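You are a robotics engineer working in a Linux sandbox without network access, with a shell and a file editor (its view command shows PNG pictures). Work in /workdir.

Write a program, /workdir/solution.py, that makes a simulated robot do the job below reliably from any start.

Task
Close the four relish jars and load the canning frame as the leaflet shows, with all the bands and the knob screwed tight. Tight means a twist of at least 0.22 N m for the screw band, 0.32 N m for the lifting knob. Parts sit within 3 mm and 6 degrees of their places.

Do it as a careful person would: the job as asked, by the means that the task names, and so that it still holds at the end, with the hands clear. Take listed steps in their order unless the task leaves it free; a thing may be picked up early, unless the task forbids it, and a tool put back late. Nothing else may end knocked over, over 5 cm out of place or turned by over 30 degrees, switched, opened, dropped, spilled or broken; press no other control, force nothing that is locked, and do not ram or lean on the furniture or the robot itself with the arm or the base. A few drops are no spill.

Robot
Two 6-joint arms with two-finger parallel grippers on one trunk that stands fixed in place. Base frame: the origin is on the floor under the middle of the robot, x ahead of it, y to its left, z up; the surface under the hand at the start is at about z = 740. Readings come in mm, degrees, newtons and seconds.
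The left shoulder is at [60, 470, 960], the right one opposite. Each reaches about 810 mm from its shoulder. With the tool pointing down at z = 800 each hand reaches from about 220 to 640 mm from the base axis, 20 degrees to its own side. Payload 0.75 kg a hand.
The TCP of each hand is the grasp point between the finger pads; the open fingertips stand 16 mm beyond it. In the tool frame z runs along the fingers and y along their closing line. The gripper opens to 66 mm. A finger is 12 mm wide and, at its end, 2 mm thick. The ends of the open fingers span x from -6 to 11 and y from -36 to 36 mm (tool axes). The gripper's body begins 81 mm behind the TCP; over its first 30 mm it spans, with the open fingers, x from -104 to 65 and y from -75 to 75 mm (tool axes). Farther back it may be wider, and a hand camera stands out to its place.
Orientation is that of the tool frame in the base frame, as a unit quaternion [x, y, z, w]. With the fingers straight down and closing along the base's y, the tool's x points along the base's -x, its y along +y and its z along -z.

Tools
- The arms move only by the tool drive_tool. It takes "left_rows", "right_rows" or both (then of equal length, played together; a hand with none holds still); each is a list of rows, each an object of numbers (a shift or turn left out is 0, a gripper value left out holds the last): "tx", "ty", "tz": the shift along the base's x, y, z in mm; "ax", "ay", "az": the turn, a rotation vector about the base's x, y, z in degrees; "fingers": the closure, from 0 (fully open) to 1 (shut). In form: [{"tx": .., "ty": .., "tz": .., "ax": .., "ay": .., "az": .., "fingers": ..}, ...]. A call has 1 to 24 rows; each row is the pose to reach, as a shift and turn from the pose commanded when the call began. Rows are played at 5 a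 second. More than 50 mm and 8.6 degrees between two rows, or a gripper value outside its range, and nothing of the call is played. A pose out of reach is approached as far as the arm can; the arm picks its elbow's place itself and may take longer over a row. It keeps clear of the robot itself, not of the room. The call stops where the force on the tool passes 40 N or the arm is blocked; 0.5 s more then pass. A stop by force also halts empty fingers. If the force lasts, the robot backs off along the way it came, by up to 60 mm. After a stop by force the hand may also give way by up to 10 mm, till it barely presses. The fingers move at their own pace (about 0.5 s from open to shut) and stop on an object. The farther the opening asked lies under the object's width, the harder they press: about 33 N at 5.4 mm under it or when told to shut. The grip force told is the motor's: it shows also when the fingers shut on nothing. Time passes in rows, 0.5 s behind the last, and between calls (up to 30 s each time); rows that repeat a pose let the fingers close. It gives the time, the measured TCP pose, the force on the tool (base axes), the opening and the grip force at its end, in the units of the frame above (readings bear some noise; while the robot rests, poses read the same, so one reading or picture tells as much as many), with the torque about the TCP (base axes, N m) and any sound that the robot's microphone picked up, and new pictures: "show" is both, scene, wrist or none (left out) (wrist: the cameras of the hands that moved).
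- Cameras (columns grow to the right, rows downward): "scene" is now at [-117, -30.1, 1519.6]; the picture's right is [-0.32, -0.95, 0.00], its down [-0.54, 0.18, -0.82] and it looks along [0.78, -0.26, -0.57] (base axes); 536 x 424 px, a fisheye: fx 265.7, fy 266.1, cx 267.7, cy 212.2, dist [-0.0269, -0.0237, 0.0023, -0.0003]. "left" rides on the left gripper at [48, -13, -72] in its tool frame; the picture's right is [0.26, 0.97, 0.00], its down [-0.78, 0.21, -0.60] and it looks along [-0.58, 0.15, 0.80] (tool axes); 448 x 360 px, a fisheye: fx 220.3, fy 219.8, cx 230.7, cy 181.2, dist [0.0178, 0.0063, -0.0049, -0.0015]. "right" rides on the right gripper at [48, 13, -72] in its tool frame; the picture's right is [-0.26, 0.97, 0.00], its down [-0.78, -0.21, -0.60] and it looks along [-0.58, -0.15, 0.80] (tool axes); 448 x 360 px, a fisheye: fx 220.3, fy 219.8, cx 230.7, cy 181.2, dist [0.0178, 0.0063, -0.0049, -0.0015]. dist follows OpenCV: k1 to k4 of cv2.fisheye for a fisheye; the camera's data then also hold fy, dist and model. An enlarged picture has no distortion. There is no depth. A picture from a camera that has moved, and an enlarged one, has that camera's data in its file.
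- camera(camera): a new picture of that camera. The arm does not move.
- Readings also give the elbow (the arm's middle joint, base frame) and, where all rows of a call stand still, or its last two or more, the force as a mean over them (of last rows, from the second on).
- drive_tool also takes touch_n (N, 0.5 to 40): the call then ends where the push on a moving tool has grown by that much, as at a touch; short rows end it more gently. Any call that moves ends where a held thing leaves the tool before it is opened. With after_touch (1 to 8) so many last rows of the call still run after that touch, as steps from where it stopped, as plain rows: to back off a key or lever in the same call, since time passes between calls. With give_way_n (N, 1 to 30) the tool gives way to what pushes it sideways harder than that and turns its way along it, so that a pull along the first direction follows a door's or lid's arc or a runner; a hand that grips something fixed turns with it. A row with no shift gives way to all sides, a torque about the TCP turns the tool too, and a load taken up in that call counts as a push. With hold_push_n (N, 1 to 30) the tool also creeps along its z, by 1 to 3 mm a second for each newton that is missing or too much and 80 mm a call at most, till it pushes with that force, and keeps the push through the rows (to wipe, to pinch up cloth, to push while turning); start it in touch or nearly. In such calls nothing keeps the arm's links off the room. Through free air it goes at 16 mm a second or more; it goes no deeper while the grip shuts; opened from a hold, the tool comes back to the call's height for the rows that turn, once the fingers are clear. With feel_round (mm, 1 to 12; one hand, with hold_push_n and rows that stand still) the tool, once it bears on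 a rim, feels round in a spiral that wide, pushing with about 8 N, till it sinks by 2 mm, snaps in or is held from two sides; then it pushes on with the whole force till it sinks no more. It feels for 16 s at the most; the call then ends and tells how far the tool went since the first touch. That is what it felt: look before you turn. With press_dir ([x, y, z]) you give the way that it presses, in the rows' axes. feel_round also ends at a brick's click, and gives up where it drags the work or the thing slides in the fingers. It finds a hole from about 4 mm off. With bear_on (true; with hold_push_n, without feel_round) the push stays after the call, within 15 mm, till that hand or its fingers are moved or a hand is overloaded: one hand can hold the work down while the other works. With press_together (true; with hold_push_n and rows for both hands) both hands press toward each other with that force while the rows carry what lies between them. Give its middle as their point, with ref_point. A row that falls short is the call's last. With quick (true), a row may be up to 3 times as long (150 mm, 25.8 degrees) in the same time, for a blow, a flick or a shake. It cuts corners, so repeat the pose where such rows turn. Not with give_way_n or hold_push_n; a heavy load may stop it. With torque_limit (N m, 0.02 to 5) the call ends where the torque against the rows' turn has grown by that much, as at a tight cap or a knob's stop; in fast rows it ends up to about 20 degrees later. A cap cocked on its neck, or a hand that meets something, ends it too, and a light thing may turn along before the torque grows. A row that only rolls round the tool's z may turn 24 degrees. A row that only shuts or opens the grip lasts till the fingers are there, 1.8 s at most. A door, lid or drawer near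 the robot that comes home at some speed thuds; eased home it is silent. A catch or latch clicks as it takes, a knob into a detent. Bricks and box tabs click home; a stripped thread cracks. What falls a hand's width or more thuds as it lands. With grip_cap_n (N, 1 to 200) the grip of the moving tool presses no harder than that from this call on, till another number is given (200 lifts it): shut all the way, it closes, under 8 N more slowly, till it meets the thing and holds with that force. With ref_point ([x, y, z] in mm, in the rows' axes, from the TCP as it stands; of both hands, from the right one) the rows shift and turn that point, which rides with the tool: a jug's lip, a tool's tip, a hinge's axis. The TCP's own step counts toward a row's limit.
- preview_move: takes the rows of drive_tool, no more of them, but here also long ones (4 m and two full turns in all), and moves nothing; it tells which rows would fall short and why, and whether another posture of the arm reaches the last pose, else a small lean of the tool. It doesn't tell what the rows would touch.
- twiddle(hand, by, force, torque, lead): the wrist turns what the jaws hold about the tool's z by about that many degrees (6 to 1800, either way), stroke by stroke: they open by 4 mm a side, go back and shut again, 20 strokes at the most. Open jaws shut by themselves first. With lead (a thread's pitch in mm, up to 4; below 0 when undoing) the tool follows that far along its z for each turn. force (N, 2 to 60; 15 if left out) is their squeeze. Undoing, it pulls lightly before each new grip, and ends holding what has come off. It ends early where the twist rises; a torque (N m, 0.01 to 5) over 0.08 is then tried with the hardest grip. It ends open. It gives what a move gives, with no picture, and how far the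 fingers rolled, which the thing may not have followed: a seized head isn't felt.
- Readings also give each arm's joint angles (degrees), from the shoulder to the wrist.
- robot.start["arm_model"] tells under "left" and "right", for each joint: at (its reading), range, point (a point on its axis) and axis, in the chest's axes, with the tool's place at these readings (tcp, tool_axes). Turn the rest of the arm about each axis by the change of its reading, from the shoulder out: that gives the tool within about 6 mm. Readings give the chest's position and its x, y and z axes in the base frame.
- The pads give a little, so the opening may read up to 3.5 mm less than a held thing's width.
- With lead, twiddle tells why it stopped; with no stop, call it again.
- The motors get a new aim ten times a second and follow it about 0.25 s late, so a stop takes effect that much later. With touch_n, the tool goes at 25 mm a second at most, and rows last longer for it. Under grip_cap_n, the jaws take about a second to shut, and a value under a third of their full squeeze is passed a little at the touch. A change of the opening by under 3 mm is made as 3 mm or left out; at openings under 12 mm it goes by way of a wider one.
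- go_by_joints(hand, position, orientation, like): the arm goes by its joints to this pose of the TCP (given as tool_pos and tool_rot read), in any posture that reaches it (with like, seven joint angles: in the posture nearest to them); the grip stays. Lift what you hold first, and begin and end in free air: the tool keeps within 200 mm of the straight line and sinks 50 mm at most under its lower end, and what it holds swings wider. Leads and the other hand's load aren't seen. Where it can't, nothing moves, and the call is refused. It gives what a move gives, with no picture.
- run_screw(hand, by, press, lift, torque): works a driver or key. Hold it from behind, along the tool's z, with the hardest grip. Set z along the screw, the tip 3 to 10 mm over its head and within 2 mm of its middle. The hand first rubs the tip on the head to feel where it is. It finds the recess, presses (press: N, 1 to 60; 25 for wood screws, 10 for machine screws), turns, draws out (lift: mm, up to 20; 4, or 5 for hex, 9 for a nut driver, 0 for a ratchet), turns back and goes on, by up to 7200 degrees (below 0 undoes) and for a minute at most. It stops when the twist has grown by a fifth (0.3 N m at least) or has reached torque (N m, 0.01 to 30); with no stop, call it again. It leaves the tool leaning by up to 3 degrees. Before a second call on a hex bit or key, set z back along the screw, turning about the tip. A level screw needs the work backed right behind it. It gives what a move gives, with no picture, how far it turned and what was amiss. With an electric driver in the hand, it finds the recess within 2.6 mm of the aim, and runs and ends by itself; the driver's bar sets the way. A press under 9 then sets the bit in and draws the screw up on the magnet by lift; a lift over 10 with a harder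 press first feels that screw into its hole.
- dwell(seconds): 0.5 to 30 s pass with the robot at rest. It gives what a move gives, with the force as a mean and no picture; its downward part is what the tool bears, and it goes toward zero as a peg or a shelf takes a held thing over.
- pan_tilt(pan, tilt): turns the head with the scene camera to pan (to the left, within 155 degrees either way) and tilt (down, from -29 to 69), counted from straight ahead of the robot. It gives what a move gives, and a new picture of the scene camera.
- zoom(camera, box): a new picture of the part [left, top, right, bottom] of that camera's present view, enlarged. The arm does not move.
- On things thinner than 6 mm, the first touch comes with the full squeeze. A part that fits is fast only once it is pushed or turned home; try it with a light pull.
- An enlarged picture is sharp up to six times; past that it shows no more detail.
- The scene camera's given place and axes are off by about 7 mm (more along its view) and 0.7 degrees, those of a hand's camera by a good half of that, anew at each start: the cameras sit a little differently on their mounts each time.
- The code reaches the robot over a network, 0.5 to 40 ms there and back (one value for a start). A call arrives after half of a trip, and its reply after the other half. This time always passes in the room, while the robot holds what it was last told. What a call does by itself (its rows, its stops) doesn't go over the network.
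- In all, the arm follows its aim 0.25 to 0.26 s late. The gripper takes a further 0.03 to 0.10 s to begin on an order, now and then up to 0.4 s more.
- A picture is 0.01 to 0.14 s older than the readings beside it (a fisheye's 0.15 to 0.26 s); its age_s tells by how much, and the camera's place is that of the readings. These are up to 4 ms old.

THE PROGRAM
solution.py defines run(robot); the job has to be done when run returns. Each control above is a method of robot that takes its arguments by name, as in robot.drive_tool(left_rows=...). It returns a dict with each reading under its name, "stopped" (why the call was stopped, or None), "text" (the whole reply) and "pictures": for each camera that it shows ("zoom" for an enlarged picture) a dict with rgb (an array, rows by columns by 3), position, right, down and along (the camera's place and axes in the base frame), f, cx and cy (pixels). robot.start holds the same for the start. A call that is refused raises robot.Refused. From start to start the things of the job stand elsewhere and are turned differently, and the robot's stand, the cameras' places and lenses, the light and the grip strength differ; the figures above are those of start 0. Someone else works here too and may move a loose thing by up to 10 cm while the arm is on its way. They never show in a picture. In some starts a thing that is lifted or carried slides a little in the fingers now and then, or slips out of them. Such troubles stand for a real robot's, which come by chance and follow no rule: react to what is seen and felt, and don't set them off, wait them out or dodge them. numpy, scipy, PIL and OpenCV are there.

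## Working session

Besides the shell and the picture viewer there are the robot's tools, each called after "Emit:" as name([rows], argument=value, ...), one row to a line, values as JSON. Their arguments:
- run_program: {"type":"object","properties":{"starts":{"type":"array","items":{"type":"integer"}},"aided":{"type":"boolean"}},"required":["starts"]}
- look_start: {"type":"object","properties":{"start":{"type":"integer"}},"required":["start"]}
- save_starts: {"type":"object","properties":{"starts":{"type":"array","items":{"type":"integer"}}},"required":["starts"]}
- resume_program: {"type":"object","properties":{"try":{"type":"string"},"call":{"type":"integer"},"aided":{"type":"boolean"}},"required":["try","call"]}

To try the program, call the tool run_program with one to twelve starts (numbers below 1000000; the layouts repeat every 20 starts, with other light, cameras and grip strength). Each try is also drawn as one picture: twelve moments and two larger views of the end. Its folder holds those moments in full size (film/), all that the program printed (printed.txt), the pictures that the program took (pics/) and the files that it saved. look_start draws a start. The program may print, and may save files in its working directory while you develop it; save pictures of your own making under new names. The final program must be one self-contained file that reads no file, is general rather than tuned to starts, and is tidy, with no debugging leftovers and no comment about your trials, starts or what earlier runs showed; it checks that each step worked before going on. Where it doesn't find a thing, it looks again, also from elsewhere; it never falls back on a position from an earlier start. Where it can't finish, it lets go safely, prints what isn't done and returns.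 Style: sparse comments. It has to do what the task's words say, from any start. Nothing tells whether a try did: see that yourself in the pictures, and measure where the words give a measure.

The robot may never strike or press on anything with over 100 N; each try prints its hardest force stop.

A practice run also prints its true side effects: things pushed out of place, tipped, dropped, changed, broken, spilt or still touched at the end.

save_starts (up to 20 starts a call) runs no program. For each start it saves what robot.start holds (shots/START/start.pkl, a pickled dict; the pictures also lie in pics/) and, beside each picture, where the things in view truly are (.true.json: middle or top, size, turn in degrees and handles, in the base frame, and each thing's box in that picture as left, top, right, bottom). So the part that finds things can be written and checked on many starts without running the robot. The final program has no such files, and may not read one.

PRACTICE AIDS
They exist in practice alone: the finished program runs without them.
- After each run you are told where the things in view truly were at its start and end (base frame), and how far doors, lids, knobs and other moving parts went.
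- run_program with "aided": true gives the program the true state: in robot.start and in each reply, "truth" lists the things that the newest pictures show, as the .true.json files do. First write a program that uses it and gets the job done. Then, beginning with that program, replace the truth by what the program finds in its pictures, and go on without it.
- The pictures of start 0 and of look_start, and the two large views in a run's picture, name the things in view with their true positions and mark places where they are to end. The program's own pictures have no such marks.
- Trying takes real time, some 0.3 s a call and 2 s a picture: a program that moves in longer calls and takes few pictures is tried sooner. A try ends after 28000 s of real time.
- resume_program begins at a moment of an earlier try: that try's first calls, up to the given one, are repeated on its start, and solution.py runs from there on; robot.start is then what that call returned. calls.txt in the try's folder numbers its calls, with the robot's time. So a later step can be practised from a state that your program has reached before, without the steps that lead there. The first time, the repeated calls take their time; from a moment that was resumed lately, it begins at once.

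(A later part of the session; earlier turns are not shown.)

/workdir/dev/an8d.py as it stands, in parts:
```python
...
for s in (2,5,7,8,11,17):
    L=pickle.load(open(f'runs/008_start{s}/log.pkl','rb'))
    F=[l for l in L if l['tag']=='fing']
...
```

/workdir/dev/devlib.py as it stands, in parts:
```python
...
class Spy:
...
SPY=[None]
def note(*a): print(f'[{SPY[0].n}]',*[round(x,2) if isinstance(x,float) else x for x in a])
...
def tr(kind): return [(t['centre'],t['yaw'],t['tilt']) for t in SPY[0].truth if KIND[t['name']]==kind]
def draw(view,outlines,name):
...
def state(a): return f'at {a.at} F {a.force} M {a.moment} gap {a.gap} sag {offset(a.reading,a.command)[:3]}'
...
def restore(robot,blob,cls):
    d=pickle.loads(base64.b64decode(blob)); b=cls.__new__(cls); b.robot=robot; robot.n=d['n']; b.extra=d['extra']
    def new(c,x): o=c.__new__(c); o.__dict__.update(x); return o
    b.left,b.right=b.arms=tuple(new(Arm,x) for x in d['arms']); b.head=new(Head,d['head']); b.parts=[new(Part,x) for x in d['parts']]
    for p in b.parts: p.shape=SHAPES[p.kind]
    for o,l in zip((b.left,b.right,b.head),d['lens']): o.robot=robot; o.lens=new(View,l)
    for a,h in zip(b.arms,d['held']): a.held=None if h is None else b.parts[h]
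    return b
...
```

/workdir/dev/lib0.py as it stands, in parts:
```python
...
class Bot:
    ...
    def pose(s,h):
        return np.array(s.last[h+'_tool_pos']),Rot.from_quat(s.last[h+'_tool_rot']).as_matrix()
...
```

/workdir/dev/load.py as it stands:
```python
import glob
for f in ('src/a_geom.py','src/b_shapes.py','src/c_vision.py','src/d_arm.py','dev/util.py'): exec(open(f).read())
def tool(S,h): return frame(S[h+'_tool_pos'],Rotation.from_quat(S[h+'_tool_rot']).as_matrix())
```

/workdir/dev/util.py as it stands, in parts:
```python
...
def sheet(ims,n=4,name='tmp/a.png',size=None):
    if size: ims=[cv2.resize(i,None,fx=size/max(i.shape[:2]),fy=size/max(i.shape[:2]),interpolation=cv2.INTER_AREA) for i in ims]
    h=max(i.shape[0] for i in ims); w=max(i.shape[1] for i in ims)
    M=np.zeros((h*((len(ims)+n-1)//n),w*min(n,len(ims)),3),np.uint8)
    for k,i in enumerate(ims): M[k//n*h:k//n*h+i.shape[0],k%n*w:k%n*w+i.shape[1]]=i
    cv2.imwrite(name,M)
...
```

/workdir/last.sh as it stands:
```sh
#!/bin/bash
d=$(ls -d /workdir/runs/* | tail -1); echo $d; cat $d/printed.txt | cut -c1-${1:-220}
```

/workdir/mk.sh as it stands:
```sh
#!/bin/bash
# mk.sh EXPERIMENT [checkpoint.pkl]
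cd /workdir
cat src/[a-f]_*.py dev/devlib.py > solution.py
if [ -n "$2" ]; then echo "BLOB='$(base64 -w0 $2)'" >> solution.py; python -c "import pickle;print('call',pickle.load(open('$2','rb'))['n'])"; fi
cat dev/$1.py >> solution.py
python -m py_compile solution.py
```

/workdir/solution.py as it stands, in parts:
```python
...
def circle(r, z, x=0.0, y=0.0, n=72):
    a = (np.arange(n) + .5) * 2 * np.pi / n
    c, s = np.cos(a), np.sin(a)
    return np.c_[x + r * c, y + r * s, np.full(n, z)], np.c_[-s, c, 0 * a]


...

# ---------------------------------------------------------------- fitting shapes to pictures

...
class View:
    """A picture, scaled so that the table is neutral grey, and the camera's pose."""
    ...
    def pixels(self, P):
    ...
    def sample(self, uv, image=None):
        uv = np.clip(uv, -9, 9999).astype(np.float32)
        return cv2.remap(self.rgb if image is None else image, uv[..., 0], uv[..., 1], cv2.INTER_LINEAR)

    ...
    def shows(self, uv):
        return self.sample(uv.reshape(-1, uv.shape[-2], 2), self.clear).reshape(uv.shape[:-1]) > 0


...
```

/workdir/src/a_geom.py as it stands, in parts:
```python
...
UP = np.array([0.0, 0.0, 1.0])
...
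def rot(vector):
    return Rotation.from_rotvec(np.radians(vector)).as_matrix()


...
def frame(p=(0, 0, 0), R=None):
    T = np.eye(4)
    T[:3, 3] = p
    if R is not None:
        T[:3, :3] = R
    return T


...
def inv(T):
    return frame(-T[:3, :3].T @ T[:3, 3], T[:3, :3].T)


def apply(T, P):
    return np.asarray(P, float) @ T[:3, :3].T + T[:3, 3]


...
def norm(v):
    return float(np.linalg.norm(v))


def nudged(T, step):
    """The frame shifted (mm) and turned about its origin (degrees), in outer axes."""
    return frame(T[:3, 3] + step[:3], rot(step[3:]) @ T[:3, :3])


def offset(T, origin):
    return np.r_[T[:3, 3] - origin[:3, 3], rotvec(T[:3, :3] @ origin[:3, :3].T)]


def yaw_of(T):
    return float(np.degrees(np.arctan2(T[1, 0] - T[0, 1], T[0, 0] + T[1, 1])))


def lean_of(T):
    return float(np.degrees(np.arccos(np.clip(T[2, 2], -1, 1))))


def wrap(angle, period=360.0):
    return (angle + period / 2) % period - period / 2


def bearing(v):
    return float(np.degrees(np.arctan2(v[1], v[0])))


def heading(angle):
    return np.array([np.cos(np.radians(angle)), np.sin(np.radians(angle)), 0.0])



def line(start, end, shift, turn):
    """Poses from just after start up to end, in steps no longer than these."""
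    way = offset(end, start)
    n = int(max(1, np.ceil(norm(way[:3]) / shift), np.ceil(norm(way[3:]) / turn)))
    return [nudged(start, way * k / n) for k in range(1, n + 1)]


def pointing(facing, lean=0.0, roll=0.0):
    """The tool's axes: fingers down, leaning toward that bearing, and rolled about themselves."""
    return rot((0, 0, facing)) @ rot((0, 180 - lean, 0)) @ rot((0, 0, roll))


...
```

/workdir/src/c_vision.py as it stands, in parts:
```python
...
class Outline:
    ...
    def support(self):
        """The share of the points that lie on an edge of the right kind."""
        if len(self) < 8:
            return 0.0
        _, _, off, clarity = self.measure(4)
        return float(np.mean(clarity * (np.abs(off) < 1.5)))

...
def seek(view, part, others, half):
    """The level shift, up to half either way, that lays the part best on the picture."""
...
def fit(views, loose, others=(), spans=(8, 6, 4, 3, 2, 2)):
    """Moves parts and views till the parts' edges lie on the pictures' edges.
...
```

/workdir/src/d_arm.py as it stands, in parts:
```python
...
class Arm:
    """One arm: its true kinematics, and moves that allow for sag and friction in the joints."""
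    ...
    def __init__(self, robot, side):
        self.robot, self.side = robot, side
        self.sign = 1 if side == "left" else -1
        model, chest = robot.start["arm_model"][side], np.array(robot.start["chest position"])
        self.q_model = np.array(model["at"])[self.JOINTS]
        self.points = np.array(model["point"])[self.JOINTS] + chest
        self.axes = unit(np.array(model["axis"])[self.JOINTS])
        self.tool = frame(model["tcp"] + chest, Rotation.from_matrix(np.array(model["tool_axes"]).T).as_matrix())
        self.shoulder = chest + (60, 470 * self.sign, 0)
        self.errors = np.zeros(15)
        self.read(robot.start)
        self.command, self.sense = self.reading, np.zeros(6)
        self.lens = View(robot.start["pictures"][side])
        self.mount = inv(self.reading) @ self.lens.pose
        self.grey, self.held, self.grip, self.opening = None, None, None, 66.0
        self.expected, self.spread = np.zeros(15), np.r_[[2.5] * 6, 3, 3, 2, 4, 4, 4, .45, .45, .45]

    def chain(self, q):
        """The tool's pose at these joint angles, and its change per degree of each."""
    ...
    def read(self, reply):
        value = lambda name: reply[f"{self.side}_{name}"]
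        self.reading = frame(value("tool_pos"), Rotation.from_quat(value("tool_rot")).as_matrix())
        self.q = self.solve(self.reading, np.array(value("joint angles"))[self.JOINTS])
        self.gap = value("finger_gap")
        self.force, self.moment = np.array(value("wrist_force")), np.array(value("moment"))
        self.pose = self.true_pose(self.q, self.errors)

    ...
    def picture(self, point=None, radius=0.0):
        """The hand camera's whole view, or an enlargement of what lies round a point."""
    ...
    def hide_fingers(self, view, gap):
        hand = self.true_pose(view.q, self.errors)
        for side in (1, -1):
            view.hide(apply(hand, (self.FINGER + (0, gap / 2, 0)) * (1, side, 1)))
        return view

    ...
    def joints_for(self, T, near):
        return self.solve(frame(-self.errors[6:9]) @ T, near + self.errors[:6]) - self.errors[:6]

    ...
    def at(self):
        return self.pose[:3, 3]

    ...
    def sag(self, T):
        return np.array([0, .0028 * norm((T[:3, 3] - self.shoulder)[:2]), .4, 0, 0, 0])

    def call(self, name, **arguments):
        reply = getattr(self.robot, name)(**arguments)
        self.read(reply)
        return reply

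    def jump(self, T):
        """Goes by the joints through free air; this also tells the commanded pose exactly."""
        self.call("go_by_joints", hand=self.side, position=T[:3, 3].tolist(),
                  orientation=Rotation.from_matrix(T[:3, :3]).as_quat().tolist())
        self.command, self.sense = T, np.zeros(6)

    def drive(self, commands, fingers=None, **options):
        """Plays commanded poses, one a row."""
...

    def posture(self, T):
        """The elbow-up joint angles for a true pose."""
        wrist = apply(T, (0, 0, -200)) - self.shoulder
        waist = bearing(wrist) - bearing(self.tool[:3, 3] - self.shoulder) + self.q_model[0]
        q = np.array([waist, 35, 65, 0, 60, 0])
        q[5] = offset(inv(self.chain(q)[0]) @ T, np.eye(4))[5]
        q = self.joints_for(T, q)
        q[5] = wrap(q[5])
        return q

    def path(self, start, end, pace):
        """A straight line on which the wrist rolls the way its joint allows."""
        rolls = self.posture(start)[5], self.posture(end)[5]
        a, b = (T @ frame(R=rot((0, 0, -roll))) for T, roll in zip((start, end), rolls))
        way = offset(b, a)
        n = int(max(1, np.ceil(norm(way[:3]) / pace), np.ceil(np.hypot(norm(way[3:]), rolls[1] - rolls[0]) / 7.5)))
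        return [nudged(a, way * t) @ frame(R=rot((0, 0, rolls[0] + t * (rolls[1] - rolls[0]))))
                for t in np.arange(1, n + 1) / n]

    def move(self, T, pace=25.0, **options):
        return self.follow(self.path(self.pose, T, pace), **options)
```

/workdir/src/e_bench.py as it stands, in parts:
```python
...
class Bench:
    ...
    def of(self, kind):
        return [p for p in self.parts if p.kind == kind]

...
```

Emit:
run_program(starts=[2], aided=true)

```text
start 2: the program crashed; ended at 36 s after 26 calls; force stops 0; side effects: none; picture: runs/012_start2/film.png
truly, at the start (base frame, mm): canning frame base middle [556.0, -20.0, 799.0], turned -95.0 degrees; jar spacer plate middle [578.0, 177.0, 765.0], turned -83.0 degrees; corn relish jar middle [726.0, 340.0, 778.0], turned 140.0 degrees; sealing ring middle [430.0, 224.0, 742.0], turned -100.0 degrees; jar lid middle [406.0, -493.0, 746.0], turned -99.0 degrees; corn relish jar middle [494.0, 443.0, 778.0], turned 149.0 degrees; sealing ring middle [425.0, 87.0, 750.0], turned -90.0 degrees; jar lid middle [526.0, -505.0, 746.0], turned 17.0 degrees; corn relish jar middle [603.0, 322.0, 778.0], turned -8.0 degrees; sealing ring middle [425.0, 9.0, 750.0], turned -90.0 degrees; jar lid middle [439.0, -377.0, 746.0], turned 67.0 degrees; corn relish jar middle [417.0, 334.0, 778.0], turned -170.0 degrees; sealing ring middle [423.0, -65.0, 750.0], turned -84.0 degrees; jar lid middle [490.0, -254.0, 746.0], turned 4.0 degrees; hold-down cross middle [630.0, -230.0, 749.0], turned -90.0 degrees; screw band middle [403.0, -171.0, 749.0], turned -19.0 degrees
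truly, at the end (base frame, mm): canning frame base middle [556.0, -20.0, 799.0], turned -95.0 degrees; jar spacer plate middle [578.0, 177.0, 765.0], turned -83.0 degrees; corn relish jar middle [726.0, 340.0, 778.0], turned 140.0 degrees; sealing ring middle [430.0, 224.0, 742.0], turned -100.0 degrees; jar lid middle [406.0, -493.0, 746.0], turned -99.0 degrees; corn relish jar middle [494.0, 443.0, 778.0], turned 149.0 degrees; sealing ring middle [425.0, 87.0, 750.0], turned -90.0 degrees; jar lid middle [526.0, -505.0, 746.0], turned 17.0 degrees; corn relish jar middle [603.0, 322.0, 778.0], turned -8.0 degrees; sealing ring middle [425.0, 9.0, 750.0], turned -90.0 degrees; jar lid middle [439.0, -377.0, 746.0], turned 67.0 degrees; corn relish jar middle [417.0, 334.0, 778.0], turned -170.0 degrees; sealing ring middle [423.0, -65.0, 750.0], turned -84.0 degrees; jar lid middle [490.0, -254.0, 746.0], turned 4.0 degrees; hold-down cross middle [630.0, -230.0, 749.0], turned -90.0 degrees; screw band middle [403.0, -171.0, 749.0], turned -19.0 degrees
Traceback (most recent call last):
  File "solution.py", line 818, in run
    b=aided_setup(robot); checkpoint(b,'cal')
  File "solution.py", line 812, in aided_setup
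    b.calibrate(tiles)
    ~~~~~~~~~~~^^^^^^^
  File "solution.py", line 733, in calibrate
    views += self.look_round(arm)
             ~~~~~~~~~~~~~~~^^^^^
  File "solution.py", line 709, in look_round
    arm.move(ready, 40)
    ~~~~~~~~^^^^^^^^^^^
  File "solution.py", line 607, in move
    return self.follow(self.path(self.pose, T, pace), **options)
           ~~~~~~~~~~~^^^^^^^^^^^^^^^^^^^^^^^^^^^^^^^^^^^^^^^^^^
  File "solution.py", line 585, in follow
    return self.drive(commands + commands[-1:] * rest, **options)
           ~~~~~~~~~~^^^^^^^^^^^^^^^^^^^^^^^^^^^^^^^^^^^^^^^^^^^^
  File "solution.py", line 574, in drive
    raise Trouble(reply["stopped"] or "a pose is out of reach")
<run_path>.Trouble: a pose is out of reach
```

```bash
cd /workdir && ./last.sh | head -36
```

```text
/workdir/runs/012_start2
Traceback (most recent call last):
  File "solution.py", line 818, in run
    b=aided_setup(robot); checkpoint(b,'cal')
  File "solution.py", line 812, in aided_setup
    b.calibrate(tiles)
    ~~~~~~~~~~~^^^^^^^
  File "solution.py", line 733, in calibrate
    views += self.look_round(arm)
             ~~~~~~~~~~~~~~~^^^^^
  File "solution.py", line 709, in look_round
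    arm.move(ready, 40)
    ~~~~~~~~^^^^^^^^^^^
  File "solution.py", line 607, in move
    return self.follow(self.path(self.pose, T, pace), **options)
           ~~~~~~~~~~~^^^^^^^^^^^^^^^^^^^^^^^^^^^^^^^^^^^^^^^^^^
  File "solution.py", line 585, in follow
    return self.drive(commands + commands[-1:] * rest, **options)
           ~~~~~~~~~~^^^^^^^^^^^^^^^^^^^^^^^^^^^^^^^^^^^^^^^^^^^^
  File "solution.py", line 574, in drive
    raise Trouble(reply["stopped"] or "a pose is out of reach")
<run_path>.Trouble: a pose is out of reach
```

```bash
cd /workdir && tail -4 runs/012_start2/calls.txt | cut -c1-300; python - <<'E'
exec(open('dev/load.py').read())
S=pickle.load(open('shots/2/start.pkl','rb'))
class R: start=S
a=Arm(R,'left')
A=frame(a.shoulder*(1,1,0)+500*heading(-30)+950*UP,pointing(-30,0,150)); B=frame((420,380,1020),pointing(-14))
print(a.posture(A),a.posture(B)); q=a.posture(A)
for T in a.path(A,B,40)[::4]: q=a.joints_for(T,q); print(q)
E
```

```text
23 33.5 s camera
24 33.6 s zoom
25 35.3 s drive_tool
26 36.0 s go_by_joints
[  30.01   30.23   67.36   -0.02   82.38 -150.03] [14.07  2.68 94.46  0.01 82.91  0.03]
[  29.45   28.63   69.39   -0.01   81.94 -159.84]
[  27.02   22.59   76.59    0.02   80.78 -199.22]
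[  24.31   17.04   82.51    0.05   80.43 -238.89]
[  21.27   11.89   87.39    0.05   80.74 -278.88]
[  17.87    7.1    91.35    0.04   81.59 -319.23]
[  14.07    2.68   94.46    0.01   82.91 -359.97]
```

```bash
cd /workdir && python - <<'E'
s=open('src/d_arm.py').read()
i=s.index('    def posture('); j=s.index('    def move(')
s=s[:i]+'''    def posture(self, T):
        """The elbow-up joint angles for a true pose."""
        turn = bearing(apply(T, (0, 0, -200)) - self.shoulder) - bearing(apply(self.tool, (0, 0, -200)) - self.shoulder)
        q = np.array([self.q_model[0] + self.axes[0, 2] * turn, 35, 65, 0, 60, 0])
        q[5] = self.roll_sense * yaw_of(inv(self.chain(q)[0]) @ T)
        q = self.joints_for(T, q)
        q[5] = wrap(q[5])
        return q

    def path(self, start, end, pace):
        """A straight line on which the wrist rolls the way its joint allows."""
        rolls = [self.roll_sense * self.posture(T)[5] for T in (start, end)]
        a, b = (T @ frame(R=rot((0, 0, -roll))) for T, roll in zip((start, end), rolls))
        way = offset(b, a)
        n = int(max(1, np.ceil(norm(way[:3]) / pace), np.ceil(np.hypot(norm(way[3:]), rolls[1] - rolls[0]) / 7.5)))
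        return [nudged(a, way * t) @ frame(R=rot((0, 0, rolls[0] + t * (rolls[1] - rolls[0]))))
                for t in np.arange(1, n + 1) / n]

'''+s[j:]
s=s.replace("        self.shoulder = chest","        self.roll_sense = np.sign(self.axes[5] @ self.tool[:3, 2])\n        self.shoulder = chest")
open('src/d_arm.py','w').write(s)
exec(open('dev/load.py').read())
S=pickle.load(open('shots/2/start.pkl','rb'))
class R: start=S
for h,g in(('left',1),('right',-1)):
  a=Arm(R,h)
  A=frame(a.shoulder*(1,1,0)+500*heading(-30*g)+950*UP,pointing(-30*g,0,150)); B=frame((420,380*g,1020),pointing(-14*g))
  print(a.posture(A),a.posture(B)); q=a.posture(A)
  for T in a.path(A,B,40)[::7]: q=a.joints_for(T,q); print(q)
E
./mk.sh e6
```

```text
[  30.01   30.23   67.36   -0.02   82.38 -150.03] [14.07  2.68 94.46  0.01 82.91  0.03]
[  29.45   28.63   69.39   -0.02   81.95 -142.69]
[ 25.05  18.41  81.1   -0.04  80.49 -91.76]
[ 19.65   9.46  89.46  -0.03  81.12 -41.82]
[ 29.99  30.23  67.34   0.02  82.39 149.94] [14.01  2.64 94.49 -0.   82.91 -0.04]
[ 29.43  28.63  69.38   0.02  81.96 143.  ]
[24.99 18.39 81.12  0.04 80.49 93.89]
[19.59  9.42 89.5   0.03 81.11 43.82]
```

Emit:
run_program(starts=[2], aided=true)

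```text
start 2: the program ran to its end; ended at 67 s after 43 calls; force stops 0; side effects: none; picture: runs/013_start2/film.png
truly, at the start (base frame, mm): canning frame base middle [556.0, -20.0, 799.0], turned -95.0 degrees; jar spacer plate middle [578.0, 177.0, 765.0], turned -83.0 degrees; corn relish jar middle [726.0, 340.0, 778.0], turned 140.0 degrees; sealing ring middle [430.0, 224.0, 742.0], turned -100.0 degrees; jar lid middle [406.0, -493.0, 746.0], turned -99.0 degrees; corn relish jar middle [494.0, 443.0, 778.0], turned 149.0 degrees; sealing ring middle [425.0, 87.0, 750.0], turned -90.0 degrees; jar lid middle [526.0, -505.0, 746.0], turned 17.0 degrees; corn relish jar middle [603.0, 322.0, 778.0], turned -8.0 degrees; sealing ring middle [425.0, 9.0, 750.0], turned -90.0 degrees; jar lid middle [439.0, -377.0, 746.0], turned 67.0 degrees; corn relish jar middle [417.0, 334.0, 778.0], turned -170.0 degrees; sealing ring middle [423.0, -65.0, 750.0], turned -84.0 degrees; jar lid middle [490.0, -254.0, 746.0], turned 4.0 degrees; hold-down cross middle [630.0, -230.0, 749.0], turned -90.0 degrees; screw band middle [403.0, -171.0, 749.0], turned -19.0 degrees
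truly, at the end (base frame, mm): canning frame base middle [556.0, -20.0, 799.0], turned -95.0 degrees; jar spacer plate middle [578.0, 177.0, 765.0], turned -83.0 degrees; corn relish jar middle [726.0, 340.0, 778.0], turned 140.0 degrees; sealing ring middle [430.0, 224.0, 742.0], turned -100.0 degrees; jar lid middle [406.0, -493.0, 746.0], turned -99.0 degrees; corn relish jar middle [494.0, 443.0, 778.0], turned 149.0 degrees; sealing ring middle [425.0, 87.0, 750.0], turned -90.0 degrees; jar lid middle [526.0, -505.0, 746.0], turned 17.0 degrees; corn relish jar middle [603.0, 322.0, 778.0], turned -8.0 degrees; sealing ring middle [425.0, 9.0, 750.0], turned -90.0 degrees; jar lid middle [439.0, -377.0, 746.0], turned 67.0 degrees; corn relish jar middle [417.0, 334.0, 778.0], turned -170.0 degrees; sealing ring middle [423.0, -65.0, 750.0], turned -84.0 degrees; jar lid middle [490.0, -254.0, 746.0], turned 4.0 degrees; hold-down cross middle [630.0, -230.0, 749.0], turned -90.0 degrees; screw band middle [403.0, -171.0, 749.0], turned -19.0 degrees
2  0.96 -0.04  0.46 -0.14]
[25] align left 0.91 [-2.35 -0.42  0.03  0.26 -0.14  0.07]
[25] align left 0.96 [ 0.87  2.56 -1.54 -0.6  -0.14  0.04]
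[25] align left 0.92 [-0.45 -0.85  0.51  0.29 -0.35  0.14]
[25] align left 0.9 [ 0.91 -1.57 -0.58  0.26  0.05 -0.01]
[43] fingers [ 0.61 -0.33 -5.2 ] [0.71, 0.55, 0.7]
[43] align right 0.99 [ 3.12 -2.03  5.98  2.92  4.39 -4.91]
[43] align right 0.89 [ 5.32 -2.76  2.23 -0.11  0.8   0.02]
[43] align right 0.99 [-2.74  5.91 -1.63 -0.06 -0.77  0.14]
[43] align right 0.94 [-0.02 -1.22  0.37 -0.06  0.5   0.03]
[43] align right 0.95 [ 1.7  -4.25 -2.12  0.37  0.62 -0.14]
[43] align right 0.9 [ 1.59  0.96 -1.09 -0.77  0.16  0.15]
[43] res [-0.51 -0.26  0.44 -0.01 -0.02  0.02]
[43] res [ 0.17 -0.02 -0.57  0.   -0.01  0.  ]
[43] res [ 0.06  0.12  0.02 -0.01  0.02 -0.  ]
[43] res [-0.1   0.25  0.16  0.01 -0.01 -0.05]
[43] res [-0.04  0.28  0.27  0.11 -0.    0.02]
[43] res [ 0.16  0.08  0.55 -0.    0.02 -0.18]
[43] res [-0.44 -0.14 -0.01 -0.02  0.09 -0.02]
[43] res [ 0.04 -0.49 -0.23 -0.17  0.04  0.15]
[43] res [ 0.11  0.04 -0.18  0.08 -0.18  0.06]
[43] res [ 0.3  -0.08 -0.13  0.06  0.04  0.03]
[43] res [-0.37  0.11  0.39 -0.05  0.02 -0.05]
[43] res [ 0.33  0.    0.03 -0.05 -0.01  0.1 ]
[43] res [-0.01  0.22 -0.32  0.1  -0.07 -0.05]
[43] res [0.22 0.28 0.12 0.09 0.   0.02]
[43] res [ 0.15 -0.15 -0.22 -0.07  0.01  0.04]
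[43] res [-0.06 -0.24 -0.02 -0.04 -0.05  0.01]
[43] left [-0.43  0.15 -0.67  1.51  0.29 -1.42 -1.61  2.65  0.68 -8.93 -0.22  4.89 -0.2  -0.04  0.1 ]
[43] right [-1.92  0.2  -0.84  4.59  3.03  2.46  1.34 -2.5   0.44  0.8   0.05 -5.2  -0.35 -0.11  0.07]
[43] base [556.53 -20.21 740.17] [-1.29 -0.48  0.04]
[43] plate [578.02 176.83 740.01] [-0.52  0.98 -0.02]
[43] jar [726.48 339.72 740.05] [ 1.1   0.89 -0.01]
[43] ring [429.8  223.55 739.91] [-0.79  1.91 -0.01]
[43] lid [ 405.72 -493.39  740.02] [-4.75 -3.61  0.  ]
[43] jar [493.81 444.01 740.08] [1.43 2.41 0.  ]
[43] ring [424.95  86.99 747.97] [-1.23  1.08 -0.07]
[43] lid [ 526.04 -504.57  739.94] [-3.66 -4.47  0.  ]
[43] jar [602.73 322.36 739.9 ] [ 0.77  1.56 -0.02]
[43] ring [425.04   9.13 747.97] [-1.53  0.41 -0.34]
[43] lid [ 439.21 -377.09  740.06] [-3.64 -2.61 -0.  ]
[43] jar [416.97 334.7  740.03] [-0.21  2.31  0.01]
[43] ring [423.13 -65.65 748.  ] [-2.25 -0.03 -0.12]
[43] lid [ 489.4  -254.29  739.91] [-2.63 -1.79 -0.  ]
[43] cross [ 630.21 -229.63  740.02] [-0.92 -2.68 -0.01]
[43] band [ 402.86 -171.39  739.98] [-3.09 -0.47 -0.01]
[43] checkpoint cal
```

```bash
cd /workdir && ./last.sh | head -36
```

```text
/workdir/runs/013_start2
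[25] fingers [-9.31 -0.54  4.98] [0.61, 0.42, 0.66]
[25] align left 0.96 [-0.08  0.28  3.45 -0.99  0.37 -0.47]
[25] align left 0.95 [ 0.85 -1.82  0.96 -0.04  0.46 -0.14]
[25] align left 0.91 [-2.35 -0.42  0.03  0.26 -0.14  0.07]
[25] align left 0.96 [ 0.87  2.56 -1.54 -0.6  -0.14  0.04]
[25] align left 0.92 [-0.45 -0.85  0.51  0.29 -0.35  0.14]
[25] align left 0.9 [ 0.91 -1.57 -0.58  0.26  0.05 -0.01]
[43] fingers [ 0.61 -0.33 -5.2 ] [0.71, 0.55, 0.7]
[43] align right 0.99 [ 3.12 -2.03  5.98  2.92  4.39 -4.91]
[43] align right 0.89 [ 5.32 -2.76  2.23 -0.11  0.8   0.02]
[43] align right 0.99 [-2.74  5.91 -1.63 -0.06 -0.77  0.14]
[43] align right 0.94 [-0.02 -1.22  0.37 -0.06  0.5   0.03]
[43] align right 0.95 [ 1.7  -4.25 -2.12  0.37  0.62 -0.14]
[43] align right 0.9 [ 1.59  0.96 -1.09 -0.77  0.16  0.15]
[43] res [-0.51 -0.26  0.44 -0.01 -0.02  0.02]
[43] res [ 0.17 -0.02 -0.57  0.   -0.01  0.  ]
[43] res [ 0.06  0.12  0.02 -0.01  0.02 -0.  ]
[43] res [-0.1   0.25  0.16  0.01 -0.01 -0.05]
[43] res [-0.04  0.28  0.27  0.11 -0.    0.02]
[43] res [ 0.16  0.08  0.55 -0.    0.02 -0.18]
[43] res [-0.44 -0.14 -0.01 -0.02  0.09 -0.02]
[43] res [ 0.04 -0.49 -0.23 -0.17  0.04  0.15]
[43] res [ 0.11  0.04 -0.18  0.08 -0.18  0.06]
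[43] res [ 0.3  -0.08 -0.13  0.06  0.04  0.03]
[43] res [-0.37  0.11  0.39 -0.05  0.02 -0.05]
[43] res [ 0.33  0.    0.03 -0.05 -0.01  0.1 ]
[43] res [-0.01  0.22 -0.32  0.1  -0.07 -0.05]
[43] res [0.22 0.28 0.12 0.09 0.   0.02]
[43] res [ 0.15 -0.15 -0.22 -0.07  0.01  0.04]
[43] res [-0.06 -0.24 -0.02 -0.04 -0.05  0.01]
[43] left [-0.43  0.15 -0.67  1.51  0.29 -1.42 -1.61  2.65  0.68 -8.93 -0.22  4.89 -0.2  -0.04  0.1 ]
[43] right [-1.92  0.2  -0.84  4.59  3.03  2.46  1.34 -2.5   0.44  0.8   0.05 -5.2  -0.35 -0.11  0.07]
[43] base [556.53 -20.21 740.17] [-1.29 -0.48  0.04]
[43] plate [578.02 176.83 740.01] [-0.52  0.98 -0.02]
[43] jar [726.48 339.72 740.05] [ 1.1   0.89 -0.01]
```

```bash
cd /workdir && cat >> dev/devlib.py <<'E'
def reachpose(a,p,roll=0,lean=None,lim=575):
    p=np.array(p,float); f=bearing(p-a.shoulder)
    if lean is None:
        lean=next(l for l in range(70) if norm(p-200*pointing(f,l)[:,2]-a.shoulder)<lim)
    return frame(p,pointing(f,lean,roll))
def back(T,d): return T@frame((0,0,-d))
def up(T,d): return frame(d*UP)@T
def grip(a,mm,n=4,**k): 
    r=a.drive([a.command]*n,fingers=np.clip(1-mm/66,0,1),**k); return r
def txt(r): 
    import re
    t=r['text']; return t[:t.find('clock')] if 'clock' in t else t[:400]
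def spot(b,a,p,rad=None,half=10,spread=(6,6,1.2,.3,.3,3),name='spot',held=False):
    v=a.hide_fingers(a.picture(apply(p.pose,(0,0,p.shape.height*.6)),rad or p.shape.radius*1.5+10),a.gap)
    old=p.pose
    if half: sh,sc=seek(v,p,b.parts,half); p.pose=frame(sh)@p.pose
    O,C=fit([v],{p:(old,spread)},b.parts,spans=(10,8,6,4,3,3,2,2)); draw(v,O,name)
    note(name,p.kind,'moved',offset(p.pose,old),'sup',O and round(O[0].support(),2),'sd',np.sqrt(np.diag(C)))
    return v
def snap(a,name='snap'):
    v=a.picture(); draw(v,[],name)
def scene(b,p,r,name='scene'):
    v=b.head.picture(np.array(p,float),r); draw(v,[],name)
E
cat > dev/e7.py <<'E'
def run(robot):
    robot=SPY[0]=Spy(robot); b=restore(robot,BLOB,Bench); a=b.left
    base=b.of('base')[0]
    a.jump(frame((420,380,1020),pointing(-14)))
    T=reachpose(a,base.at+95*UP); note(lean_of(T))
    a.move(back(T,90),30); spot(b,a,base)
    T=reachpose(a,base.at+95*UP)
    a.move(T,10); note(state(a),offset(a.pose,T)); snap(a)
    r=a.call('dwell',seconds=1); note(state(a))
    r=grip(a,0); note(state(a)); print(r['text'])
    for z in (10,20,30):
        a.move(up(T,z),5); r=a.call('dwell',seconds=1); note(z,state(a)); scene(b,base.at+40*UP,150); note(tr('base'))
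    T2=frame((25,-50,0))@T
    a.move(up(T2,25),8); note(state(a)); a.move(up(T2,-3),5); note(state(a))
    grip(a,66); a.move(back(T2,90)); scene(b,base.at+40*UP,150); note(tr('base'))
E
./mk.sh e7 runs/013_start2/ck_cal.pkl; tail -1 runs/013_start2/calls.txt
```

```text
call 43
43 67.1 s go_by_joints
```

Emit:
resume_program(try="013_start2", call=43, aided=true)

```text
start 2: the program crashed; ended at 88 s after 16 calls; force stops 0; side effects: rack base is still touched; picture: runs/014_start2/film.png
truly, at the start (base frame, mm): canning frame base middle [556.0, -20.0, 799.0], turned -95.0 degrees; jar spacer plate middle [578.0, 177.0, 765.0], turned -83.0 degrees; corn relish jar middle [726.0, 340.0, 778.0], turned 140.0 degrees; sealing ring middle [430.0, 224.0, 742.0], turned -100.0 degrees; jar lid middle [406.0, -493.0, 746.0], turned -99.0 degrees; corn relish jar middle [494.0, 443.0, 778.0], turned 149.0 degrees; sealing ring middle [425.0, 87.0, 750.0], turned -90.0 degrees; jar lid middle [526.0, -505.0, 746.0], turned 17.0 degrees; corn relish jar middle [603.0, 322.0, 778.0], turned -8.0 degrees; sealing ring middle [425.0, 9.0, 750.0], turned -90.0 degrees; jar lid middle [439.0, -377.0, 746.0], turned 67.0 degrees; corn relish jar middle [417.0, 334.0, 778.0], turned -170.0 degrees; sealing ring middle [423.0, -65.0, 750.0], turned -84.0 degrees; jar lid middle [490.0, -254.0, 746.0], turned 4.0 degrees; hold-down cross middle [630.0, -230.0, 749.0], turned -90.0 degrees; screw band middle [403.0, -171.0, 749.0], turned -19.0 degrees
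truly, at the end (base frame, mm): canning frame base middle [553.0, -15.0, 803.0], turned -96.0 degrees; jar spacer plate middle [578.0, 177.0, 765.0], turned -83.0 degrees; corn relish jar middle [726.0, 340.0, 778.0], turned 140.0 degrees; jar lid middle [406.0, -493.0, 746.0], turned -99.0 degrees; sealing ring middle [425.0, 87.0, 750.0], turned -90.0 degrees; jar lid middle [526.0, -505.0, 746.0], turned 17.0 degrees; corn relish jar middle [603.0, 322.0, 778.0], turned -8.0 degrees; sealing ring middle [425.0, 9.0, 750.0], turned -90.0 degrees; jar lid middle [439.0, -377.0, 746.0], turned 67.0 degrees; corn relish jar middle [417.0, 334.0, 778.0], turned -170.0 degrees; sealing ring middle [423.0, -65.0, 750.0], turned -84.0 degrees; jar lid middle [490.0, -254.0, 746.0], turned 4.0 degrees; hold-down cross middle [630.0, -230.0, 749.0], turned -90.0 degrees; screw band middle [403.0, -171.0, 749.0], turned -19.0 degrees; screw band middle [583.0, -341.0, 749.0], turned -93.0 degrees; screw band middle [682.0, -349.0, 749.0], turned -107.0 degrees
gap 7.6 sag [ -4.26   2.85 -12.85]
clock: 78.8
left_tool_pos: [558.0, -21.2, 835.6]
left_tool_rot: [0.355, 0.874, -0.12, 0.311]
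left_wrist_force: [-4.1, 2.9, 2.9]
left_mean force: [-3.39, 3.43, 1.95]
left_moment: [0.05, 0.13, 0.02]
left_finger_gap: 7.6
left_finger_force: 32.6
left_joint angles: [44.9, 57.5, 0.0, 48.0, -1.8, 35.7, 1.8]
left_elbow: [262.0, 268.8, 1070.9]
right_tool_pos: [201.9, -701.3, 1043.1]
right_tool_rot: [0.482, 0.876, 0.004, -0.012]
right_wrist_force: [1.5, -2.0, -0.5]
right_mean force: [1.28, -1.84, 0.29]
right_moment: [-0.02, -0.05, -0.02]
right_finger_gap: 66.1
right_finger_force: 0.1
right_joint angles: [-58.4, -15.5, 0.0, 109.7, -0.2, 87.2, -0.7]
right_elbow: [48.0, -451.0, 1265.0]
left joints allow a turn about the tool's z of: [170.0, -170.0]
chest position: [0.0, 0.2, 960.1]
chest axes: [[1.0, 0.0, 0.0001], [0.0, 1.0, 0.0], [-0.0001, 0.0, 1.0]]
head pan, tilt: [0.1, 50.0]
[52] 10 at [556.54 -16.78 838.69] F [-0.2  0.1 -9.5] M [-0.1  -0.11  0.02] gap 7.6 sag [ -6.21   9.54 -51.19]
[53] [([555.0, -18.0, 799.0], -95.0, 0)]
[55] 20 at [554.91 -15.56 841.18] F [ -0.1   0.9 -10.4] M [ 0.03  0.05 -0.01] gap 7.6 sag [ -7.82   9.91 -58.69]
[56] [([553.0, -16.0, 801.0], -96.0, 0)]
[58] 30 at [554.42 -14.31 843.27] F [ -1.    0.6 -10.5] M [-0.06 -0.08  0.  ] gap 7.6 sag [ -7.89  10.73 -66.58]
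[59] [([553.0, -15.0, 803.0], -96.0, 0)]
Traceback (most recent call last):
  File "solution.py", line 853, in run
    a.move(up(T2,25),8); note(state(a)); a.move(up(T2,-3),5); note(state(a))
    ~~~~~~^^^^^^^^^^^^^
  File "solution.py", line 607, in move
    return self.follow(self.path(self.pose, T, pace), **options)
                       ~~~~~~~~~^^^^^^^^^^^^^^^^^^^^
  File "solution.py", line 599, in path
    rolls = [self.roll_sense * self.posture(T)[5] for T in (start, end)]
                               ~~~~~~~~~~~~^^^
  File "solution.py", line 593, in posture
    q = self.joints_for(T, q)
  File "solution.py", line 537, in joints_for
    return self.solve(frame(-self.errors[6:9]) @ T, near + self.errors[:6]) - self.errors[:6]
           ~~~~~~~~~~^^^^^^^^^^^^^^^^^^^^^^^^^^^^^^^^^^^^^^^^^^^^^^^^^^^^^^
  File "solution.py", line 485, in solve
    raise Trouble("a pose is out of reach")
<run_path>.Trouble: a pose is out of reach
```

```bash
cd /workdir && cat > dev/e7.py <<'E'
def run(robot):
    robot=SPY[0]=Spy(robot); b=restore(robot,BLOB,Bench); a=b.right
    base=b.of('base')[0]
    a.jump(frame((420,-380,1020),pointing(14)))
    T=reachpose(a,base.at+45*UP); note(lean_of(T))
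    a.move(up(back(T,70),60),30); spot(b,a,base)
    T=reachpose(a,base.at+45*UP)
    a.move(back(T,40),15); a.move(T,10); note(state(a),offset(a.pose,T)); snap(a)
    r=grip(a,0); note(state(a)); C=a.command
    for d in range(20,200,20):
        a.drive(line(a.command,frame((-.2*d,-d,0))@C,5,5)); note(d,state(a))
        if a.at[1]<T[1,3]-58: break
    a.drive(line(a.command,a.chain(a.q-a.sag(a.pose))[0],10,5)); note(state(a))
    grip(a,66); a.move(up(back(a.pose,60),60)); scene(b,base.at+40*UP,150); note(tr('base'))
E
./mk.sh e7 runs/013_start2/ck_cal.pkl
```

```text
call 43
```

Emit:
resume_program(try="013_start2", call=43, aided=true)

```text
start 2: the program ran to its end; ended at 88 s after 15 calls; force stops 0; side effects: none; picture: runs/015_start2/film.png
truly, at the start (base frame, mm): canning frame base middle [556.0, -20.0, 799.0], turned -95.0 degrees; jar spacer plate middle [578.0, 177.0, 765.0], turned -83.0 degrees; corn relish jar middle [726.0, 340.0, 778.0], turned 140.0 degrees; sealing ring middle [430.0, 224.0, 742.0], turned -100.0 degrees; jar lid middle [406.0, -493.0, 746.0], turned -99.0 degrees; corn relish jar middle [494.0, 443.0, 778.0], turned 149.0 degrees; sealing ring middle [425.0, 87.0, 750.0], turned -90.0 degrees; jar lid middle [526.0, -505.0, 746.0], turned 17.0 degrees; corn relish jar middle [603.0, 322.0, 778.0], turned -8.0 degrees; sealing ring middle [425.0, 9.0, 750.0], turned -90.0 degrees; jar lid middle [439.0, -377.0, 746.0], turned 67.0 degrees; corn relish jar middle [417.0, 334.0, 778.0], turned -170.0 degrees; sealing ring middle [423.0, -65.0, 750.0], turned -84.0 degrees; jar lid middle [490.0, -254.0, 746.0], turned 4.0 degrees; hold-down cross middle [630.0, -230.0, 749.0], turned -90.0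 degrees; screw band middle [403.0, -171.0, 749.0], turned -19.0 degrees
truly, at the end (base frame, mm): canning frame base middle [538.0, -88.0, 799.0], turned -95.0 degrees; jar spacer plate middle [578.0, 177.0, 765.0], turned -83.0 degrees; corn relish jar middle [726.0, 340.0, 778.0], turned 140.0 degrees; sealing ring middle [430.0, 224.0, 742.0], turned -100.0 degrees; jar lid middle [406.0, -493.0, 746.0], turned -99.0 degrees; corn relish jar middle [494.0, 443.0, 778.0], turned 149.0 degrees; sealing ring middle [425.0, 87.0, 750.0], turned -90.0 degrees; jar lid middle [526.0, -505.0, 746.0], turned 17.0 degrees; corn relish jar middle [603.0, 322.0, 778.0], turned -8.0 degrees; sealing ring middle [425.0, 9.0, 750.0], turned -90.0 degrees; jar lid middle [439.0, -377.0, 746.0], turned 67.0 degrees; corn relish jar middle [417.0, 334.0, 778.0], turned -170.0 degrees; sealing ring middle [423.0, -65.0, 750.0], turned -84.0 degrees; jar lid middle [490.0, -254.0, 746.0], turned 4.0 degrees; hold-down cross middle [631.0, -235.0, 749.0], turned -84.0 degrees; screw band middle [403.0, -171.0, 749.0], turned -19.0 degrees
[44] 152.0
[46] spot base moved [ 1.2  -1.82  2.43 -0.01 -0.36 -0.3 ] sup 0.74 sd [0.13 0.14 0.3  0.17 0.18 0.13]
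[48] at [556.39 -21.36 789.02] F [-5.8 -5.5  1.1] M [ 0.03 -0.09  0.03] gap 66.1 sag [ -4.43  -1.36 -11.87] [-0.05  1.14  1.39 -0.05  0.07  0.23]
[50] at [556.87 -21.79 788.9 ] F [-6.8 -5.9  1.9] M [-0.1  -0.08 -0.03] gap 7.3 sag [ -3.93  -1.76 -11.97]
[51] 20 at [551.27 -32.66 788.59] F [ 6. 10.  4.] M [-0.13 -0.02  0.  ] gap 7.6 sag [ -6.23   7.54 -12.27]
[52] 40 at [545.85 -51.68 787.81] F [5.  8.5 5.5] M [-0.12 -0.01  0.02] gap 7.6 sag [ -7.73   8.44 -13.17]
[53] 60 at [541.42 -71.85 787.26] F [3.7 8.9 4.2] M [-0.1   0.02  0.07] gap 7.6 sag [ -8.23   8.24 -13.77]
[54] 80 at [538.23 -90.71 786.91] F [4.5 8.6 3.9] M [-0.15  0.06 -0.01] gap 7.6 sag [ -7.33   9.14 -14.27]
[55] at [538.27 -90.62 786.91] F [ 2.4  2.2 -0.6] M [-0.22  0.03 -0.02] gap 7.6 sag [ -5.43  -4.44 -20.98]
[58] [([538.0, -88.0, 799.0], -95.0, 0)]
```

```bash
cd /workdir
python - <<'E'
exec(open('dev/load.py').read())
ims=[]
for s in (2,5,7,8,11,17):
    L=pickle.load(open(f'runs/008_start{s}/log.pkl','rb'))
    X,Y=np.meshgrid(np.arange(950,150,-2.),np.arange(750,-750,-2.),indexing='ij'); P=np.dstack([X,Y,0*X+740])
    im=np.zeros(X.shape+(3,),np.float32)
    for l in L:
        if l['tag'] in('scene','tile'):
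            v=View(list(l['rep']['pictures'].values())[0]); uv=v.pixels(P); m=v.shows(uv); im[m]=v.sample(uv)[m]
    im=im.astype(np.uint8)[...,::-1].copy()
    for x in range(200,950,100): cv2.line(im,(0,(950-x)//2),(12,(950-x)//2),(0,255,255)); cv2.putText(im,str(x),(14,(950-x)//2+4),0,.4,(0,255,255))
    for y in (470,-470):
        for r in(590,): cv2.circle(im,((750-y)//2,(950-60)//2),r//2,(0,255,0),1)
    cv2.putText(im,str(s),(700,20),0,.6,(0,0,255),2); ims.append(im)
sheet(ims,2)
E
```

```text
(no output)
```

View /workdir/tmp/a.png

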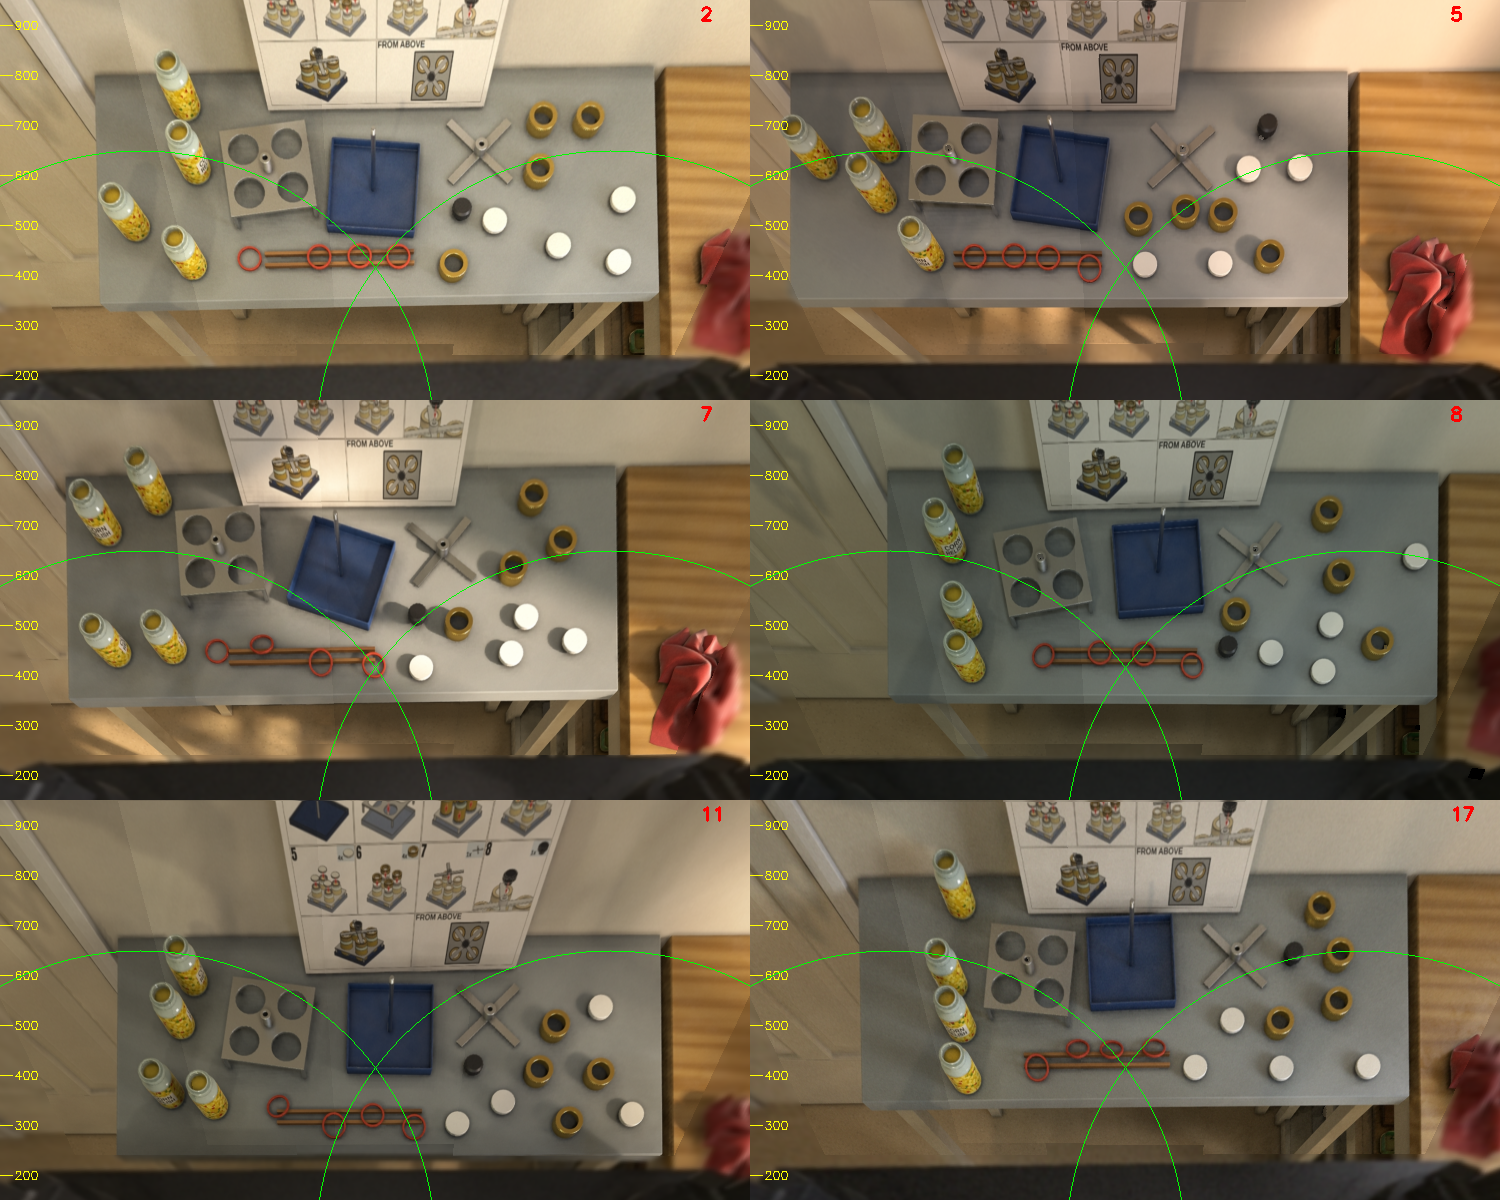

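```bash
cd /workdir && cat > dev/an8e.py <<'E'
exec(open('dev/load.py').read())
for s in (2,5,7,8,11,17):
    L=pickle.load(open(f'runs/008_start{s}/log.pkl','rb')); S=pickle.load(open(f'shots/{s}/start.pkl','rb'))
    class R: start=S
    for h in('left','right'):
        a=Arm(R,h); D=[];Tq=[];rr=[]
        for l in L:
            if l['name']=='drive_tool' and h+'_rows' in l['args'] and h+'_mean force' in l['rep']:
                a.read(l['state']); a.command=frame(*l['cmd'][h]); Jm=a.chain(a.q)[1].copy()
                Jm[:3]*=180/np.pi/1000
                Tq.append(Jm.T@np.r_[l['rep'][h+'_mean force'],a.moment]); D.append(a.q-a.q_command); rr.append(norm((a.at-a.shoulder)[:2]))
        D=np.array(D);Tq=np.array(Tq);rr=np.array(rr); out=[]
        for j in range(6):
            c=np.linalg.lstsq(np.c_[Tq[:,j],rr/500,0*rr+1][:,[0,1] if j==1 else [0,2]],D[:,j],rcond=None)
            out.append(f'k{57.3/c[0][0]:6.0f} s{c[0][1]:5.2f} e{np.sqrt(c[1][0]/len(D)):.2f} T{np.percentile(abs(Tq[:,j]),85):.2f}')
        if h=='left': print(s,h,' | '.join(out))
E
python dev/an8e.py; python - <<'E'
import cv2,numpy as np,glob
f=sorted(glob.glob('/workdir/runs/015_start2/film/*.png')); print(f)
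ims=[cv2.imread(x) for x in (f[5],f[8])]; print(ims[0].shape)
cv2.imwrite('/workdir/tmp/a.png',np.hstack(ims))
E
```

```text
2 left k    89 s-0.01 e0.17 T0.15 | k   271 s 1.12 e1.05 T0.78 | k   348 s 0.48 e0.45 T1.60 | k   135 s-0.03 e0.13 T0.05 | k   555 s-0.09 e0.34 T1.22 | k   194 s 0.06 e0.28 T0.04
5 left k    67 s-0.02 e0.16 T0.16 | k    70 s 1.39 e1.08 T0.85 | k   205 s 0.30 e0.32 T1.49 | k    66 s 0.03 e0.16 T0.07 | k  2765 s 0.05 e0.25 T1.20 | k    21 s 0.01 e0.23 T0.03
7 left k    92 s-0.02 e0.14 T0.16 | k   304 s 1.18 e1.13 T0.99 | k   219 s 0.45 e0.38 T1.70 | k    45 s-0.00 e0.19 T0.06 | k   818 s-0.02 e0.34 T1.40 | k   -74 s 0.01 e0.21 T0.03
8 left k   489 s 0.05 e0.20 T0.16 | k    96 s 1.01 e1.08 T0.98 | k   243 s 0.46 e0.50 T1.73 | k    38 s 0.00 e0.14 T0.07 | k  1781 s-0.02 e0.34 T1.38 | k    28 s 0.03 e0.25 T0.03
11 left k   189 s-0.06 e0.13 T0.19 | k   258 s 1.27 e1.09 T0.85 | k   282 s 0.29 e0.41 T1.90 | k    52 s-0.04 e0.13 T0.09 | k   816 s 0.05 e0.34 T1.44 | k    10 s-0.00 e0.23 T0.04
17 left k    73 s 0.00 e0.14 T0.16 | k   125 s 1.15 e1.05 T0.86 | k   244 s 0.39 e0.30 T1.59 | k    27 s-0.02 e0.13 T0.06 | k   417 s 0.05 e0.30 T1.25 | k    16 s 0.07 e0.22 T0.04
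['/workdir/runs/015_start2/film/00_65s.png', '/workdir/runs/015_start2/film/01_65s.png', '/workdir/runs/015_start2/film/02_73s.png', '/workdir/runs/015_start2/film/03_73s.png', '/workdir/runs/015_start2/film/04_73s.png', '/workdir/runs/015_start2/film/05_78s.png', '/workdir/runs/015_start2/film/06_78s.png', '/workdir/runs/015_start2/film/07_84s.png', '/workdir/runs/015_start2/film/08_84s.png', '/workdir/runs/015_start2/film/09_84s.png', '/workdir/runs/015_start2/film/10_88s.png', '/workdir/runs/015_start2/film/11_88s.png']
(400, 640, 3)
```

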